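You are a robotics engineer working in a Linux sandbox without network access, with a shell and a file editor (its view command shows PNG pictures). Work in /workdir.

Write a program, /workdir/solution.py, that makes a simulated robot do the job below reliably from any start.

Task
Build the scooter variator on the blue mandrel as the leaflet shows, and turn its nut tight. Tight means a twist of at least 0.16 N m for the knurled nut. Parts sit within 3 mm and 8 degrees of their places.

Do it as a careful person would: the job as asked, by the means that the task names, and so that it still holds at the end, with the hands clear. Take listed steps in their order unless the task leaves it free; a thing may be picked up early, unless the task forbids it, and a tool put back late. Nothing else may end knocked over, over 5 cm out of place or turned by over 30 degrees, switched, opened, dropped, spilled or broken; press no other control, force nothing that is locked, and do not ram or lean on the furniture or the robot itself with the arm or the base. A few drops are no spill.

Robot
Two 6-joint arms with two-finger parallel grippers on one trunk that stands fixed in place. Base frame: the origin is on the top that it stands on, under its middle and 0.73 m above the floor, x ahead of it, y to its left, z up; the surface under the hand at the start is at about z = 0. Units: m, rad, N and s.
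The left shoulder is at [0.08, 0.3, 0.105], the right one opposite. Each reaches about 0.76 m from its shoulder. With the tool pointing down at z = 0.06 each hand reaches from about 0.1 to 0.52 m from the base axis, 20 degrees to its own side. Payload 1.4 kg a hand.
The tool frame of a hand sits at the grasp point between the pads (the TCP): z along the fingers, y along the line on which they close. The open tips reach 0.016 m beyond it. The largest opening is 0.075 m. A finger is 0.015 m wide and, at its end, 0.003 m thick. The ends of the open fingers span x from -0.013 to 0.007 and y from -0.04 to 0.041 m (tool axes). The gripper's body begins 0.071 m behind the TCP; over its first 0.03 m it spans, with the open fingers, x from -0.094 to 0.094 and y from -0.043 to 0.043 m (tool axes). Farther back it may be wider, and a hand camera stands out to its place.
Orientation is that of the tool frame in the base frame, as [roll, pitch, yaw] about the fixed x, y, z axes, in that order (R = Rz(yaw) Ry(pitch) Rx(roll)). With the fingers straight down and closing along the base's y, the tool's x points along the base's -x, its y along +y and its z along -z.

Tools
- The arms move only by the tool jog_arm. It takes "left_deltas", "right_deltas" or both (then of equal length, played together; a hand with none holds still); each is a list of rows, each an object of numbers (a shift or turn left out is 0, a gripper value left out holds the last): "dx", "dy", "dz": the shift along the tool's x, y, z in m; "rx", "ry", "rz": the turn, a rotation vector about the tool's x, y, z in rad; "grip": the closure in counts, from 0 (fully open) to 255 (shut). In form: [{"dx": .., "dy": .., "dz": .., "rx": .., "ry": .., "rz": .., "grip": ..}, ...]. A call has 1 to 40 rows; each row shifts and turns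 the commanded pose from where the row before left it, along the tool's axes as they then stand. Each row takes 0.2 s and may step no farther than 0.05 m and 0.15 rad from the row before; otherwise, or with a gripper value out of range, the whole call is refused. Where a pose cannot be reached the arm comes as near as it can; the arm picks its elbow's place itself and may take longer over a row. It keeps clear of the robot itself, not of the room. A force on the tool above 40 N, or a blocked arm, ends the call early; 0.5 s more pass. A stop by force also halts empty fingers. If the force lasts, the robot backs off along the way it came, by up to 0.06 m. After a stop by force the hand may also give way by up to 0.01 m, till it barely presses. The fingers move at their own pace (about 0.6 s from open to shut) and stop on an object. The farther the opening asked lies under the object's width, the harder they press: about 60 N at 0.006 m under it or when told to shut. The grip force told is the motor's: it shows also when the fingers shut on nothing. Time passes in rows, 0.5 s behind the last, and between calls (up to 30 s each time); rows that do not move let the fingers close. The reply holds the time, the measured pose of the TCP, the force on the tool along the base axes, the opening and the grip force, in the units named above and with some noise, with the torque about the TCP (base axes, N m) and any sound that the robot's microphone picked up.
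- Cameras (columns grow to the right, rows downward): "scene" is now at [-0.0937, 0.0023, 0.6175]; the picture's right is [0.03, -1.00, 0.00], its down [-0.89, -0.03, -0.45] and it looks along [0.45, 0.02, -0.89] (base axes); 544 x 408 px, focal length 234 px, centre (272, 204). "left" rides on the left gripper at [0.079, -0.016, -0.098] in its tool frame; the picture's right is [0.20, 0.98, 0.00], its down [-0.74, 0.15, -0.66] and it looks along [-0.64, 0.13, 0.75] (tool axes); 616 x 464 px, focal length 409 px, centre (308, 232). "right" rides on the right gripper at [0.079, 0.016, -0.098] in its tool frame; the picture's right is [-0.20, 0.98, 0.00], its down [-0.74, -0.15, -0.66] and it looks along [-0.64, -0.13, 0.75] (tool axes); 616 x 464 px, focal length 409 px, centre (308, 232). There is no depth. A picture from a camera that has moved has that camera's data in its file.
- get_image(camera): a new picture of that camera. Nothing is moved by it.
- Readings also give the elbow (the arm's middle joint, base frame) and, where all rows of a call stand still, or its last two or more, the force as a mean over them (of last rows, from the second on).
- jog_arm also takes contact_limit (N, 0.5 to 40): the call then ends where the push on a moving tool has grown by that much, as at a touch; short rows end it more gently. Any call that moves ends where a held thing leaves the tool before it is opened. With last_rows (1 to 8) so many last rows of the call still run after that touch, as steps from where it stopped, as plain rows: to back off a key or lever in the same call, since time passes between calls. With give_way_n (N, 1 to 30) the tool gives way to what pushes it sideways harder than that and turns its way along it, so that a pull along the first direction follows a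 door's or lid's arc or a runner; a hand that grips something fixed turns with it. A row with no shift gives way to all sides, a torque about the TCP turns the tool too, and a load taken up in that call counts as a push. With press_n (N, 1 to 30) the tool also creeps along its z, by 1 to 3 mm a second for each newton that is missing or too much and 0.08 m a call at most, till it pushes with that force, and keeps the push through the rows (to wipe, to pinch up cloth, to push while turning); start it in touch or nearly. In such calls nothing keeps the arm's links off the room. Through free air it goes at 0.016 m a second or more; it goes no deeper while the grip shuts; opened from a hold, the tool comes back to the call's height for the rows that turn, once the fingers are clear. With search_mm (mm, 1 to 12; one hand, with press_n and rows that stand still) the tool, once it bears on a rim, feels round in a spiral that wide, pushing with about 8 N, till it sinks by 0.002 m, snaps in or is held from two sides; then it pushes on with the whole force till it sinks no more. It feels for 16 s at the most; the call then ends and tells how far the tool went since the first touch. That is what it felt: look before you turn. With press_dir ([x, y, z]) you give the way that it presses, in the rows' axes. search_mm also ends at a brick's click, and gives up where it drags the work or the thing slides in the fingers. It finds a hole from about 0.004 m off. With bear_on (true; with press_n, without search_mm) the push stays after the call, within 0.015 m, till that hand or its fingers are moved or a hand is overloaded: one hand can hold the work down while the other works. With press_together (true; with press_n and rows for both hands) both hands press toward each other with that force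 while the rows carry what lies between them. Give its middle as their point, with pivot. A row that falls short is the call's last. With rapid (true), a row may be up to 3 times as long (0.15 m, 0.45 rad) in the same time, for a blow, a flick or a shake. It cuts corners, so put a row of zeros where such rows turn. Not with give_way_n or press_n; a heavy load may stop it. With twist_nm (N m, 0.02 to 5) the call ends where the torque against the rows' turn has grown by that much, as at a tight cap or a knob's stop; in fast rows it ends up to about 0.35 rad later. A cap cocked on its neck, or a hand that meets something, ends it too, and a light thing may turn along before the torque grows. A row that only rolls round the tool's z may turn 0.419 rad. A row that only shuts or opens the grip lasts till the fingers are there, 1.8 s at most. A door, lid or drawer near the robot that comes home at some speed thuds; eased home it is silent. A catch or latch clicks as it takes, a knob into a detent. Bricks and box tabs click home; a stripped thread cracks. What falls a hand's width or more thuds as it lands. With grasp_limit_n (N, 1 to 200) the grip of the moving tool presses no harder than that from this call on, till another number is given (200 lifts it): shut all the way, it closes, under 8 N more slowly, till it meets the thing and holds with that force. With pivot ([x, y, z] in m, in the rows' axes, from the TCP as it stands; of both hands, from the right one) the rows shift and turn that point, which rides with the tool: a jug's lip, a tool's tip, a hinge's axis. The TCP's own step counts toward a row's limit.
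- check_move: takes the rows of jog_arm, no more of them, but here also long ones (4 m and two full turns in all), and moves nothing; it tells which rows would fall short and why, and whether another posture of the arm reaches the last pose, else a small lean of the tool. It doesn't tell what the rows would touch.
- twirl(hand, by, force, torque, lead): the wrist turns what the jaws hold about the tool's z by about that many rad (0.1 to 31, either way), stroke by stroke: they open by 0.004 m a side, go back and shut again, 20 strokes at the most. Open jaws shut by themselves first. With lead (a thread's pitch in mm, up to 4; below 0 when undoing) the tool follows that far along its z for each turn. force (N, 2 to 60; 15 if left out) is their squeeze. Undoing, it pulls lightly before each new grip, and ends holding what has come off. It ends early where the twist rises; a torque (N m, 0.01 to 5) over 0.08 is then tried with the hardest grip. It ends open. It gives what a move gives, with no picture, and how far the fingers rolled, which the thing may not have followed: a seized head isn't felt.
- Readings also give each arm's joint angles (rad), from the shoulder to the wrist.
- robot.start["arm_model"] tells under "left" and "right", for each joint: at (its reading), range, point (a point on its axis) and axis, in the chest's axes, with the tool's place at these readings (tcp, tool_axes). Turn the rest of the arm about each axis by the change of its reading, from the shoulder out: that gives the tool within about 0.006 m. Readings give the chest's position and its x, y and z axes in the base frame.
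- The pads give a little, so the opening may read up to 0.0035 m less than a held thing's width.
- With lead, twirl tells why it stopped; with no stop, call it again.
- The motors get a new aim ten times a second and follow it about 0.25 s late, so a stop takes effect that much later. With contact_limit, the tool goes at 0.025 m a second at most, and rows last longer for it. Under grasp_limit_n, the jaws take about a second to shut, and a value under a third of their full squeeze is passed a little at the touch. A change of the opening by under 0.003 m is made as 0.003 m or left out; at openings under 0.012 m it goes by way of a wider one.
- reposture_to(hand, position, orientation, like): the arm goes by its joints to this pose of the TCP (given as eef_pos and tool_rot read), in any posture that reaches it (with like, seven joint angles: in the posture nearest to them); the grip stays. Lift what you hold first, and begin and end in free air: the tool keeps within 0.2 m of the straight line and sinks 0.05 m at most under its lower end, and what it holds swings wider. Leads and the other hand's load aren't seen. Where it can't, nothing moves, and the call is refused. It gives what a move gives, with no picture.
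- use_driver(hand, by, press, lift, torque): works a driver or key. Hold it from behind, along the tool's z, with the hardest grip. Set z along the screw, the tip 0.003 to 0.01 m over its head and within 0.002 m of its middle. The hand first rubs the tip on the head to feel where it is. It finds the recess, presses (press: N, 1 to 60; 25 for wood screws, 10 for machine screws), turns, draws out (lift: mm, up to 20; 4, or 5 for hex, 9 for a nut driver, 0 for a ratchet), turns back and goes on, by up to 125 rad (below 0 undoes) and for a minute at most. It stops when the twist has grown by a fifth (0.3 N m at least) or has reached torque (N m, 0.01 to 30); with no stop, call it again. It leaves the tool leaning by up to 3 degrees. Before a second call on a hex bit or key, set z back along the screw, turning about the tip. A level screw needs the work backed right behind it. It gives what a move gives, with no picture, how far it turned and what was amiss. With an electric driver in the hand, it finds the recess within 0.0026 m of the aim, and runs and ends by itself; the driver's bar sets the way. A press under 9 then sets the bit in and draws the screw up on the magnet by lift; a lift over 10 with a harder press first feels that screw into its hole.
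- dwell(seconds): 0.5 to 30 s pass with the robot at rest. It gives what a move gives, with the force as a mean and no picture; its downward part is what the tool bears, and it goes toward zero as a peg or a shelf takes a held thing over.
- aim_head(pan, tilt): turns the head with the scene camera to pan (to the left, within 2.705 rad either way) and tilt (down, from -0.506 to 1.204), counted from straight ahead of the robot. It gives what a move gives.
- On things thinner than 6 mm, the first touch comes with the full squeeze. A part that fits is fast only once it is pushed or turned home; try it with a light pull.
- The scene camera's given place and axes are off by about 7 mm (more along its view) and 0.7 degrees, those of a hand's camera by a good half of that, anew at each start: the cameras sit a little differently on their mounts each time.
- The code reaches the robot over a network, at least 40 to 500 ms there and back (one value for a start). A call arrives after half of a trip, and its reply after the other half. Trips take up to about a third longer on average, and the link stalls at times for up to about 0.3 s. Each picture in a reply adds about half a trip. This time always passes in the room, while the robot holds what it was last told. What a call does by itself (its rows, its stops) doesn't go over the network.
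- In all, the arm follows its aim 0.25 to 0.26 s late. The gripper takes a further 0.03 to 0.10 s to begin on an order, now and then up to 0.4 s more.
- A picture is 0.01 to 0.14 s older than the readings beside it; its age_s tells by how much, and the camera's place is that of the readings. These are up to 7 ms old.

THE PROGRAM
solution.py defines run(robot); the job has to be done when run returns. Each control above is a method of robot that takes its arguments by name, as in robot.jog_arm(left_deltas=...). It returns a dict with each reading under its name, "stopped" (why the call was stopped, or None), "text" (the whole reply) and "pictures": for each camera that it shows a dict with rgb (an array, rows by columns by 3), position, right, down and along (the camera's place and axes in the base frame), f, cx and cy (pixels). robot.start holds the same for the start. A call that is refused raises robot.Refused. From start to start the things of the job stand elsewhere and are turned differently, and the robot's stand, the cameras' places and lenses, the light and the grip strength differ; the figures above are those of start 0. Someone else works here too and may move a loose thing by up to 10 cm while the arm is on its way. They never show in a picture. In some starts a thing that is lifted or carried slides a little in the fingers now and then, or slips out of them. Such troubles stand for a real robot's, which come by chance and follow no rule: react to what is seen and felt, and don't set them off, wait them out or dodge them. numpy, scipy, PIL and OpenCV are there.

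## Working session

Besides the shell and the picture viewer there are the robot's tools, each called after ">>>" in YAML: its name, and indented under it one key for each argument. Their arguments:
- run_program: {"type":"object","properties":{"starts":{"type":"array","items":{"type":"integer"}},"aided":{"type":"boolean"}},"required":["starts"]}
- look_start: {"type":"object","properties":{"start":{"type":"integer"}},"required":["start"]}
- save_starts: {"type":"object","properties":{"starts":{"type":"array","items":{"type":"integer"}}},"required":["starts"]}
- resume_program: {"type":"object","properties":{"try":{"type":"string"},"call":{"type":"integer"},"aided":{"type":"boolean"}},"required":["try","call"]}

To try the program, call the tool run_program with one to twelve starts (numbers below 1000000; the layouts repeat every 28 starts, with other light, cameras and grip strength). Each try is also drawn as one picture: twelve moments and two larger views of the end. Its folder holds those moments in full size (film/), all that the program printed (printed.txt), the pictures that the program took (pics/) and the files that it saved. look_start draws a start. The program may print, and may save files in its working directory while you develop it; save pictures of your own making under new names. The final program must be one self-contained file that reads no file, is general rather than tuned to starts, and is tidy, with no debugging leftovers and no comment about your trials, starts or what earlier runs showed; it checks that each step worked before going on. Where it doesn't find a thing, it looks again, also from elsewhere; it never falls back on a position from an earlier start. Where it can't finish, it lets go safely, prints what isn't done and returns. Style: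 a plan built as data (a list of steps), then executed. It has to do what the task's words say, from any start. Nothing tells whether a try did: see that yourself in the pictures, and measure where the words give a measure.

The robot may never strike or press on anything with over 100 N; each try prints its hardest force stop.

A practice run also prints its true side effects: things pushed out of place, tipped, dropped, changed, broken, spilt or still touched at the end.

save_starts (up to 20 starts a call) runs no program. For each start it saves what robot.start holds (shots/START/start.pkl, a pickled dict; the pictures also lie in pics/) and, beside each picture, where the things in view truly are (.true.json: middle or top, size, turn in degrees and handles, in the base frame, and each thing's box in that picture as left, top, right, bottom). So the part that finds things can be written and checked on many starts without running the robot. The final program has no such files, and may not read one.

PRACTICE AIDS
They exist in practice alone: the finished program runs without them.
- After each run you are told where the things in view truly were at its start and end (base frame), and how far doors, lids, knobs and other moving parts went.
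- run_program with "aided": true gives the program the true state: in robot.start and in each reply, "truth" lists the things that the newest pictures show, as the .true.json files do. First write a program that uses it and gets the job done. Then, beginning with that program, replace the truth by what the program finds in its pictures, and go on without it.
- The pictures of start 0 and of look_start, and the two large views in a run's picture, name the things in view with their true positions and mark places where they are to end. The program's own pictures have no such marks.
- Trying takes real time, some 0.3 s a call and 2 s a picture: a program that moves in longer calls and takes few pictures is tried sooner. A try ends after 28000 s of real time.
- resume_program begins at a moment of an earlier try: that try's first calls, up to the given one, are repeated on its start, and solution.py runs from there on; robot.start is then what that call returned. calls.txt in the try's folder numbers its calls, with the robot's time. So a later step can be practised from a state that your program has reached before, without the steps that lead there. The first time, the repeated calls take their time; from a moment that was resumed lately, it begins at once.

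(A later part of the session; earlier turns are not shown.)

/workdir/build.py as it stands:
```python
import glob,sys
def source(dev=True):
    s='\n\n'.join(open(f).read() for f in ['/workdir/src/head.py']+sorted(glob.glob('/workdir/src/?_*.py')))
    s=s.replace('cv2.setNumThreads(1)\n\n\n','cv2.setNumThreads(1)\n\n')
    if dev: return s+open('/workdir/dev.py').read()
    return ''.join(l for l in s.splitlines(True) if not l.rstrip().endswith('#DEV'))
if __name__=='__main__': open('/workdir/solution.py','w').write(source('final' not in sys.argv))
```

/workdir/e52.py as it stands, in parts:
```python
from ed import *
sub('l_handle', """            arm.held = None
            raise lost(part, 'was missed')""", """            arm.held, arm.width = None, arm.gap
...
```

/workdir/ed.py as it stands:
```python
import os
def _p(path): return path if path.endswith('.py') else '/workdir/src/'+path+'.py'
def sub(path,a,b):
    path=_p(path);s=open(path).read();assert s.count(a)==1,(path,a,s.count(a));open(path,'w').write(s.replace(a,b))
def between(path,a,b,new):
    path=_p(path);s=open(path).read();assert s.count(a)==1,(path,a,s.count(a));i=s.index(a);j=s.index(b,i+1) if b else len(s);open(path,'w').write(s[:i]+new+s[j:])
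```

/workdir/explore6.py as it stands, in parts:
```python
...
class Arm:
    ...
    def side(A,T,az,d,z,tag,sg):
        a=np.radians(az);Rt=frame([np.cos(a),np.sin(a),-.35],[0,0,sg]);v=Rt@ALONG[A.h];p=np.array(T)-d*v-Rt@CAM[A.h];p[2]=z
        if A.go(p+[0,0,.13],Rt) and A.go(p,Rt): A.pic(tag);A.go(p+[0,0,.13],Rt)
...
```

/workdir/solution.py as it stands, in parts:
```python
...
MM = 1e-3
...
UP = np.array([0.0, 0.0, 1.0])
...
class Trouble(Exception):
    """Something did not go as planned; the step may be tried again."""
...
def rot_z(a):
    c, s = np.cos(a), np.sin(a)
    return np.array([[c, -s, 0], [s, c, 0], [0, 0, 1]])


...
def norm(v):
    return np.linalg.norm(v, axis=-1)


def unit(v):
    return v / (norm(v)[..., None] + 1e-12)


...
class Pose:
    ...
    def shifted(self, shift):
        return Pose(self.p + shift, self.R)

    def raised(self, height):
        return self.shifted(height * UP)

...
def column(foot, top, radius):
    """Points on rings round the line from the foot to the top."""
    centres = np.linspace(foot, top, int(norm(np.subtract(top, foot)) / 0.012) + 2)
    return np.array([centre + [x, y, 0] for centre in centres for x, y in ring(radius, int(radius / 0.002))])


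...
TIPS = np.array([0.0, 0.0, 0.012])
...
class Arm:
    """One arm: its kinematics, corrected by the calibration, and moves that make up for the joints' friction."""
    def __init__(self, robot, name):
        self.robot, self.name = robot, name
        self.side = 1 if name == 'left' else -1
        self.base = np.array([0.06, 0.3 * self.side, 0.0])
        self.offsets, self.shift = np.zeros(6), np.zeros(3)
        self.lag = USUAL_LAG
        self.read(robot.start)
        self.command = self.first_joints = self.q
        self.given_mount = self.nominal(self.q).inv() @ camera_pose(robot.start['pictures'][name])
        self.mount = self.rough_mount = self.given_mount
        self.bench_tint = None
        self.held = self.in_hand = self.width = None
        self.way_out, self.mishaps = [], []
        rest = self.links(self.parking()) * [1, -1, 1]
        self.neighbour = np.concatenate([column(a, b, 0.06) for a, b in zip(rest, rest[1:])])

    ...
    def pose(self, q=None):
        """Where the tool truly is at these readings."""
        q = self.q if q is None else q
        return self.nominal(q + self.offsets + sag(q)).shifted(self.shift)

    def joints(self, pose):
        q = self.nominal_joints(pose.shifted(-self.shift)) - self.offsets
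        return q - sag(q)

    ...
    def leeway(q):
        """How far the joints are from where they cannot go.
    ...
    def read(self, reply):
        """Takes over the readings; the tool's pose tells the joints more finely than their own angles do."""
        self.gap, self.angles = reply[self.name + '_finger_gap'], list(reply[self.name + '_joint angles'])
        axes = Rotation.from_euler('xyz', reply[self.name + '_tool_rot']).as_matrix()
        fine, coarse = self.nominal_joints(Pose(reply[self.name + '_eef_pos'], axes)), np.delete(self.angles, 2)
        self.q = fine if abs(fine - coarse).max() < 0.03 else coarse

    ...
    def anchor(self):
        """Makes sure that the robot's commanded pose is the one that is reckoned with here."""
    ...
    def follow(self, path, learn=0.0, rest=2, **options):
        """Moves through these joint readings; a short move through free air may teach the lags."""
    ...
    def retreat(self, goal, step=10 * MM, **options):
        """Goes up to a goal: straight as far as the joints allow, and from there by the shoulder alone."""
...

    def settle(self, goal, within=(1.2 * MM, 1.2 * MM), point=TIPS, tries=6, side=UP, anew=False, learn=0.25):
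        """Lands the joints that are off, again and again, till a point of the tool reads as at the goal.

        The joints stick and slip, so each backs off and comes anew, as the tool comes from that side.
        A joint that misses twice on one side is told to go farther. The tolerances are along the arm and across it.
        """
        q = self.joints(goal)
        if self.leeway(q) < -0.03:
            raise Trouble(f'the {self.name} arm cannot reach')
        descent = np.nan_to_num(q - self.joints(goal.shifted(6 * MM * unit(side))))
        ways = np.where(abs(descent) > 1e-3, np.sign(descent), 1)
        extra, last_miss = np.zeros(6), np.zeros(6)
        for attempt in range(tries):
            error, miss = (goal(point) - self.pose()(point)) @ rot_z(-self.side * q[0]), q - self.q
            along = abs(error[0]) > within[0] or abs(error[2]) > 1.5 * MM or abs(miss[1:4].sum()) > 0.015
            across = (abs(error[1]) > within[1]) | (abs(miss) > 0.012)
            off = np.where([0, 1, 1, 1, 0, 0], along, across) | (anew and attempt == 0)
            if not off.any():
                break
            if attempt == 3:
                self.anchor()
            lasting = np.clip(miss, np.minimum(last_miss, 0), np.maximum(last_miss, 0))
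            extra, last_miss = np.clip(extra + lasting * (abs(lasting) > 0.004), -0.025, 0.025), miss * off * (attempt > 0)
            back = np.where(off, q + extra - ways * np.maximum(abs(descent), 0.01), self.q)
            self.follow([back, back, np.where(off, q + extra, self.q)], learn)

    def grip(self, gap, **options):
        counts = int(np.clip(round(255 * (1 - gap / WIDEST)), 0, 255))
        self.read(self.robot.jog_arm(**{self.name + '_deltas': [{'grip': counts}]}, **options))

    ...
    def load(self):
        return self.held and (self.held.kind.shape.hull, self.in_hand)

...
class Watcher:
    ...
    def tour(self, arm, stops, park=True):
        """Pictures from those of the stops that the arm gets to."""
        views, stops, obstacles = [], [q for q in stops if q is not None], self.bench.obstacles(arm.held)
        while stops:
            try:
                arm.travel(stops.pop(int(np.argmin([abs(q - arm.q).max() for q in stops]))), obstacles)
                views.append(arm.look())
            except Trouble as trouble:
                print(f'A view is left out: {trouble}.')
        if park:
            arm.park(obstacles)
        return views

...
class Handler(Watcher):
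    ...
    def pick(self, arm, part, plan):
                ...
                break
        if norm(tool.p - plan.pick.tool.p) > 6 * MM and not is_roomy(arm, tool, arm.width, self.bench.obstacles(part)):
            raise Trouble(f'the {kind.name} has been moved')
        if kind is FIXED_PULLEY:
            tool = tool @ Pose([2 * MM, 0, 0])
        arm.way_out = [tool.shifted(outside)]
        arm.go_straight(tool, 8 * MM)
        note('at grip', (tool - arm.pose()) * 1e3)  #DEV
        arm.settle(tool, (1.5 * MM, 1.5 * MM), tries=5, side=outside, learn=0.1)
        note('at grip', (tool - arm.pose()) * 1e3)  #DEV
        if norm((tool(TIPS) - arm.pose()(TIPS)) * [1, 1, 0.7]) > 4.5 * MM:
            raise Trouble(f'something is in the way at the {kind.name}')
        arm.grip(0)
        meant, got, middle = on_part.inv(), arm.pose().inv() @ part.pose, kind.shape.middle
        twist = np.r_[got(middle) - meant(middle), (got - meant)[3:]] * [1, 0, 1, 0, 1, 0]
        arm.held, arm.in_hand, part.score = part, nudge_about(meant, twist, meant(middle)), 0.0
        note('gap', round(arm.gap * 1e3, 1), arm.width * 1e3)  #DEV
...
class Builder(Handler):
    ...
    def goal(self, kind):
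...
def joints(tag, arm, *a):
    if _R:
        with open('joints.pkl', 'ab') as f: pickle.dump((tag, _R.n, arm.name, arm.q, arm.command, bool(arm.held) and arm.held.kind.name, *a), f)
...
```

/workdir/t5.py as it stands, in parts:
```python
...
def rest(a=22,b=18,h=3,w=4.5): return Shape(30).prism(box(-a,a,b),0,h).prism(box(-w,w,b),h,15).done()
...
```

```bash
cd /workdir; cp -r src bak/src_0745_12of12; cat > e53.py <<'EOF'
from ed import *
between('d_arm', "    def settle(", "    def grip(self", '''    def settle(self, goal, within=(1.2 * MM, 1.2 * MM), point=TIPS, tries=6, side=UP, anew=False, learn=0.25, slack=0.0):
        """Lands the joints that are off, again and again, till a point of the tool reads as at the goal.

        The joints stick and slip, so each backs off and comes anew, as the tool comes from that side.
        The shoulder is told to go farther where it stays short. The tolerances are those along the arm and
        across it; they may grow by some slack with each try.
        """
        q = self.joints(goal)
        if self.leeway(q) < -0.03:
            raise Trouble(f'the {self.name} arm cannot reach')
        descent = np.nan_to_num(q - self.joints(goal.shifted(6 * MM * unit(side))))
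        ways = np.where(abs(descent) > 1e-3, np.sign(descent), 1)
        extra, last_miss = np.zeros(6), 0.0
        for attempt in range(tries):
            error = abs((goal(point) - self.pose()(point)) @ rot_z(-self.side * q[0])) - attempt * slack
            miss = q - self.q
            along = error[0] > within[0] or error[2] > 1.5 * MM or abs(miss[1:4].sum()) > 0.015
            across = (error[1] > within[1]) | (abs(miss) > 0.012)
            off = np.where([0, 1, 1, 1, 0, 0], along, across) | (anew and attempt == 0)
            if not off.any():
                break
            if attempt == 3:
                self.anchor()
            lasting = np.clip(miss[1], min(last_miss, 0), max(last_miss, 0))
            extra[1] = np.clip(extra[1] + 0.8 * lasting * (abs(lasting) > 0.007), -0.02, 0.02)
            last_miss = miss[1] * (along and attempt > 0)
            back = np.where(off, q + extra - ways * np.maximum(abs(descent), 0.01), self.q)
            self.follow([back, back, np.where(off, q + extra, self.q)], learn)

''')
sub('l_handle', "tries=5, side=outside, learn=0.1)", "tries=6, side=outside, learn=0.1, slack=0.35 * MM)")
sub('d_arm', "column(a, b, 0.06) for a, b in zip(rest, rest[1:])", "column(a, b, 0.075) for a, b in zip(rest, rest[1:])")
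EOF
python e53.py; python build.py final; python chk.py | grep -v "unused local\|attr? self C"; wc solution.py; grep -n "note(\|show(\|CFG\|_R\b\|DEV\|pickle\|open(\|sys\.\|dump(" solution.py | head; grep -n "#" solution.py | cut -c1-140; head -40 solution.py; tail -32 solution.py
```

```text
unused globals ['all_round', 'fin_grip', 'run']
unused defs ['run']
long lines []
  2583  16353 134919 solution.py
30:# ---------------------------------------------------------------- geometry
321:# ---------------------------------------------------------------- the parts
473:# ---------------------------------------------------------------- the arms
872:# ---------------------------------------------------------------- pictures
1010:# ---------------------------------------------------------------- calibration
1134:# ---------------------------------------------------------------- fitting shapes to pictures
1238:# ---------------------------------------------------------------- the bench
1437:# ---------------------------------------------------------------- the survey
1532:# ---------------------------------------------------------------- choosing grips
1656:# ---------------------------------------------------------------- knowing where things are
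1767:    # ------------------------------------------------ close looks
1868:    # ------------------------------------------------ looking again
1968:# ---------------------------------------------------------------- handling things
2061:    # ------------------------------------------------ moving parts to better places
2163:    # ------------------------------------------------ after a trouble
2223:# ---------------------------------------------------------------- building
2400:    # ------------------------------------------------ turning things on the shaft
2539:# ---------------------------------------------------------------- the plan
"""Builds the scooter variator on its mandrel and turns the nut tight.

The hand cameras first survey the bench; their pictures calibrate the arms, map the obstacles and show the parts.
The steps of PLAN then follow one another. Each is steered and checked by fitting the parts' edges to new pictures.
The left arm builds; the right arm fetches what the left one cannot take.
"""
import itertools
import re
from collections import namedtuple

import cv2
import numpy as np
from scipy import ndimage
from scipy.sparse import coo_matrix
from scipy.spatial import ConvexHull, cKDTree
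from scipy.spatial.transform import Rotation

cv2.setNumThreads(1)

MM = 1e-3
DEG = np.pi / 180
UP = np.array([0.0, 0.0, 1.0])
DOWN = np.diag([-1.0, 1.0, -1.0])


class Trouble(Exception):
    """Something did not go as planned; the step may be tried again."""


# ---------------------------------------------------------------- geometry

def rot_x(a):
    c, s = np.cos(a), np.sin(a)
    return np.array([[1, 0, 0], [0, c, -s], [0, s, c]])


def rot_y(a):
    c, s = np.cos(a), np.sin(a)
    return np.array([[c, 0, s], [0, 1, 0], [-s, 0, c]])

    *(Step(f'put in roller {number} of 6', Builder.put_on, (ROLLER, number)) for number in range(1, 7)),
    Step('check the rollers', Builder.inspect, (ROLLER,)),
    Step('put on the ramp plate', Builder.put_on, (RAMP_PLATE,)),
    Step('true up the ramp plate', Builder.true_up_ramp, ()),
    *(Step(f'put on slide {number} of 3', Builder.put_on, (SLIDE, number)) for number in range(1, 4)),
    Step('put on the spacer', Builder.put_on, (SPACER,)),
    Step('start the nut', Builder.start_nut, ()),
    Step('turn the nut tight', Builder.tighten, ()),
]


def carry_out(builder, step):
    """Tries a step, and again after each trouble; tells whether it got done."""
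    for attempt in range(ATTEMPTS):
        try:
            if attempt:
                builder.recover()
            step.action(builder, *step.arguments)
            return True
        except (Trouble, builder.robot.Refused) as trouble:
            print(f'{step.name}: {trouble}.')
    return False


def run(robot):
    builder, outcome = Builder(robot), 'The variator is built and its nut is tight.'
    for number, step in enumerate(PLAN):
        if not carry_out(builder, step):
            outcome = 'Not done: ' + '; '.join(rest.name for rest in PLAN[number:]) + '.'
            break
    builder.clear_hands()
    print(outcome)
```

```bash
cd /workdir; cat > e54.py <<'EOF'
from ed import *
sub('z_plan', "except (Trouble, builder.robot.Refused) as trouble:", "except (Trouble, ValueError, builder.robot.Refused) as trouble:")
sub('l_handle', """                except Trouble as trouble:
                    print(f'While clearing""", """                except (Trouble, ValueError, self.robot.Refused) as trouble:
                    print(f'While clearing""")
EOF
python e54.py; python build.py final; python chk.py | grep -v "unused local\|attr? self C"; cat > u46.py <<'EOF'
import pickle, numpy as np, importlib.util
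spec=importlib.util.spec_from_file_location('sol','solution.py'); S=importlib.util.module_from_spec(spec); spec.loader.exec_module(S)
import glob
start=pickle.load(open(sorted(glob.glob('shots/*/start.pkl'))[0],'rb'))
class R:
    Refused=RuntimeError
R.start=start
a=S.Arm(R,'left'); rng=np.random.default_rng(0); a.anchor=lambda:None
for bias in (0,0.02):
  out=[]
  for t in range(200):
    n=[0]
    def follow(path,learn=0,**k):
        moved=abs(path[-1]-path[0])>1e-9; n[0]+=1
        a.q=np.where(moved,path[-1]+rng.normal(0,1,6)*[.003,.004,.009,.005,.003,.003]-[0,bias,0,0,0,0],a.q)
    a.follow=follow
    q=np.array([.65,.8,1.1,.94,1.45,-.4]); goal=a.pose(q); a.q=q+rng.normal(0,.006,6)-[0,bias,0,0,0,0]
    a.settle(goal,(1.5e-3,1.5e-3),tries=6,learn=.1,slack=.35e-3)
    out.append((np.linalg.norm((goal(S.TIPS)-a.pose()(S.TIPS))*[1,1,.7])*1e3,n[0]))
  out=np.array(out); print(bias,'median',np.median(out[:,0]).round(1),'over 4.5:',(out[:,0]>4.5).mean(),'tries',out[:,1].mean())
a.follow=lambda path,**k:(print(np.round(path,3)),setattr(a,'q',path[-1]))
a.q=np.array([.7,.72,.85,1.48,1.64,.45]); p=a.pose(); a.retreat(p.raised(.03)); print((a.pose().p-p.p)*1e3)
EOF
timeout 200 python u46.py
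```

```text
unused globals ['all_round', 'fin_grip', 'run']
unused defs ['run']
long lines []
0 median 1.7 over 4.5: 0.015 tries 2.23
0.02 median 2.0 over 4.5: 0.05 tries 4.17
[[0.7   0.733 0.797 1.52  1.64  0.45 ]
 [0.7   0.679 0.797 1.52  1.64  0.45 ]]
[-1.28358592  1.0811495  28.95206931]
```

```bash
cd /workdir && wc -l solution.py && python -c "import ast;ast.parse(open('solution.py').read());print('ok')" && python chk.py | grep -v "unused local\|attr? self C" | head; grep -n "open(\|pickle\|imwrite\|truth" solution.py | head; ls; md5sum solution.py
```

```text
2583 solution.py
ok
unused globals ['all_round', 'fin_grip', 'run']
unused defs ['run']
long lines []
a.txt
b.txt
ba.py
back0.npy
back13.npy
bak
base0.py
base1.py
build.py
cache
cache_old
cal0.py
calib_dev.py
cfg.json
chk.py
col.py
dev.py
e1.py
e2.py
e3.py
e4.py
e40.py
e41.py
e42.py
e43.py
e5.py
e50.py
e51.py
e52.py
e53.py
e54.py
e6.py
e7.py
e8.py
e9.py
ed.py
explore6.py
fingers.pkl
fit1.py
g1.py
g2.py
g3.py
g4.py
g5.py
g6.py
geo.py
jl.py
k_job_old.py
kin.py
kt.py
mk.py
mont.py
notes.txt
o1.txt
o2.txt
off.py
pics
pics.py
pl.py
prof.py
runs
s1.py
s2.py
s3.py
s4.py
s5.py
shots
sk.py
solution.py
src
start0
t1.py
t10.py
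t11.py
t12.py
t13.py
t14.py
t15.py
t16.py
t17.py
t18.py
t19.py
t2.py
t20.py
t21.py
t22.py
t23.py
t24.py
t25.py
t26.py
t3.py
t30.py
t31.py
t4.py
t5.py
t6.py
t7.py
t8.py
t9.py
t_bar.py
tr.py
u1.py
u10.py
u11.py
u12.py
u13.py
u14.py
u15.py
u16.py
u17.py
u18.py
u19.py
u2.py
u20.py
u21.py
u22.py
u23.py
u24.py
u25.py
u26.py
u27.py
u28.py
u3.py
u30.py
u31.py
u32.py
u33.py
u34.py
u35.py
u36.py
u4.py
u40.py
u41.py
u42.py
u43.py
u44.py
u45.py
u46.py
u5.py
u6.py
u7.py
u8.py
u9.py
v
x0.pkl
x1.py
x2.py
x3.py
x4.py
x40.py
x41.py
z_survey.py
2a461c146d3c7e5b1e30b49c12332831  solution.py
```

```bash
cd /workdir && cp solution.py bak/solution_final_A.py && cp -r src bak/src_final_A
```

```text
(no output)
```

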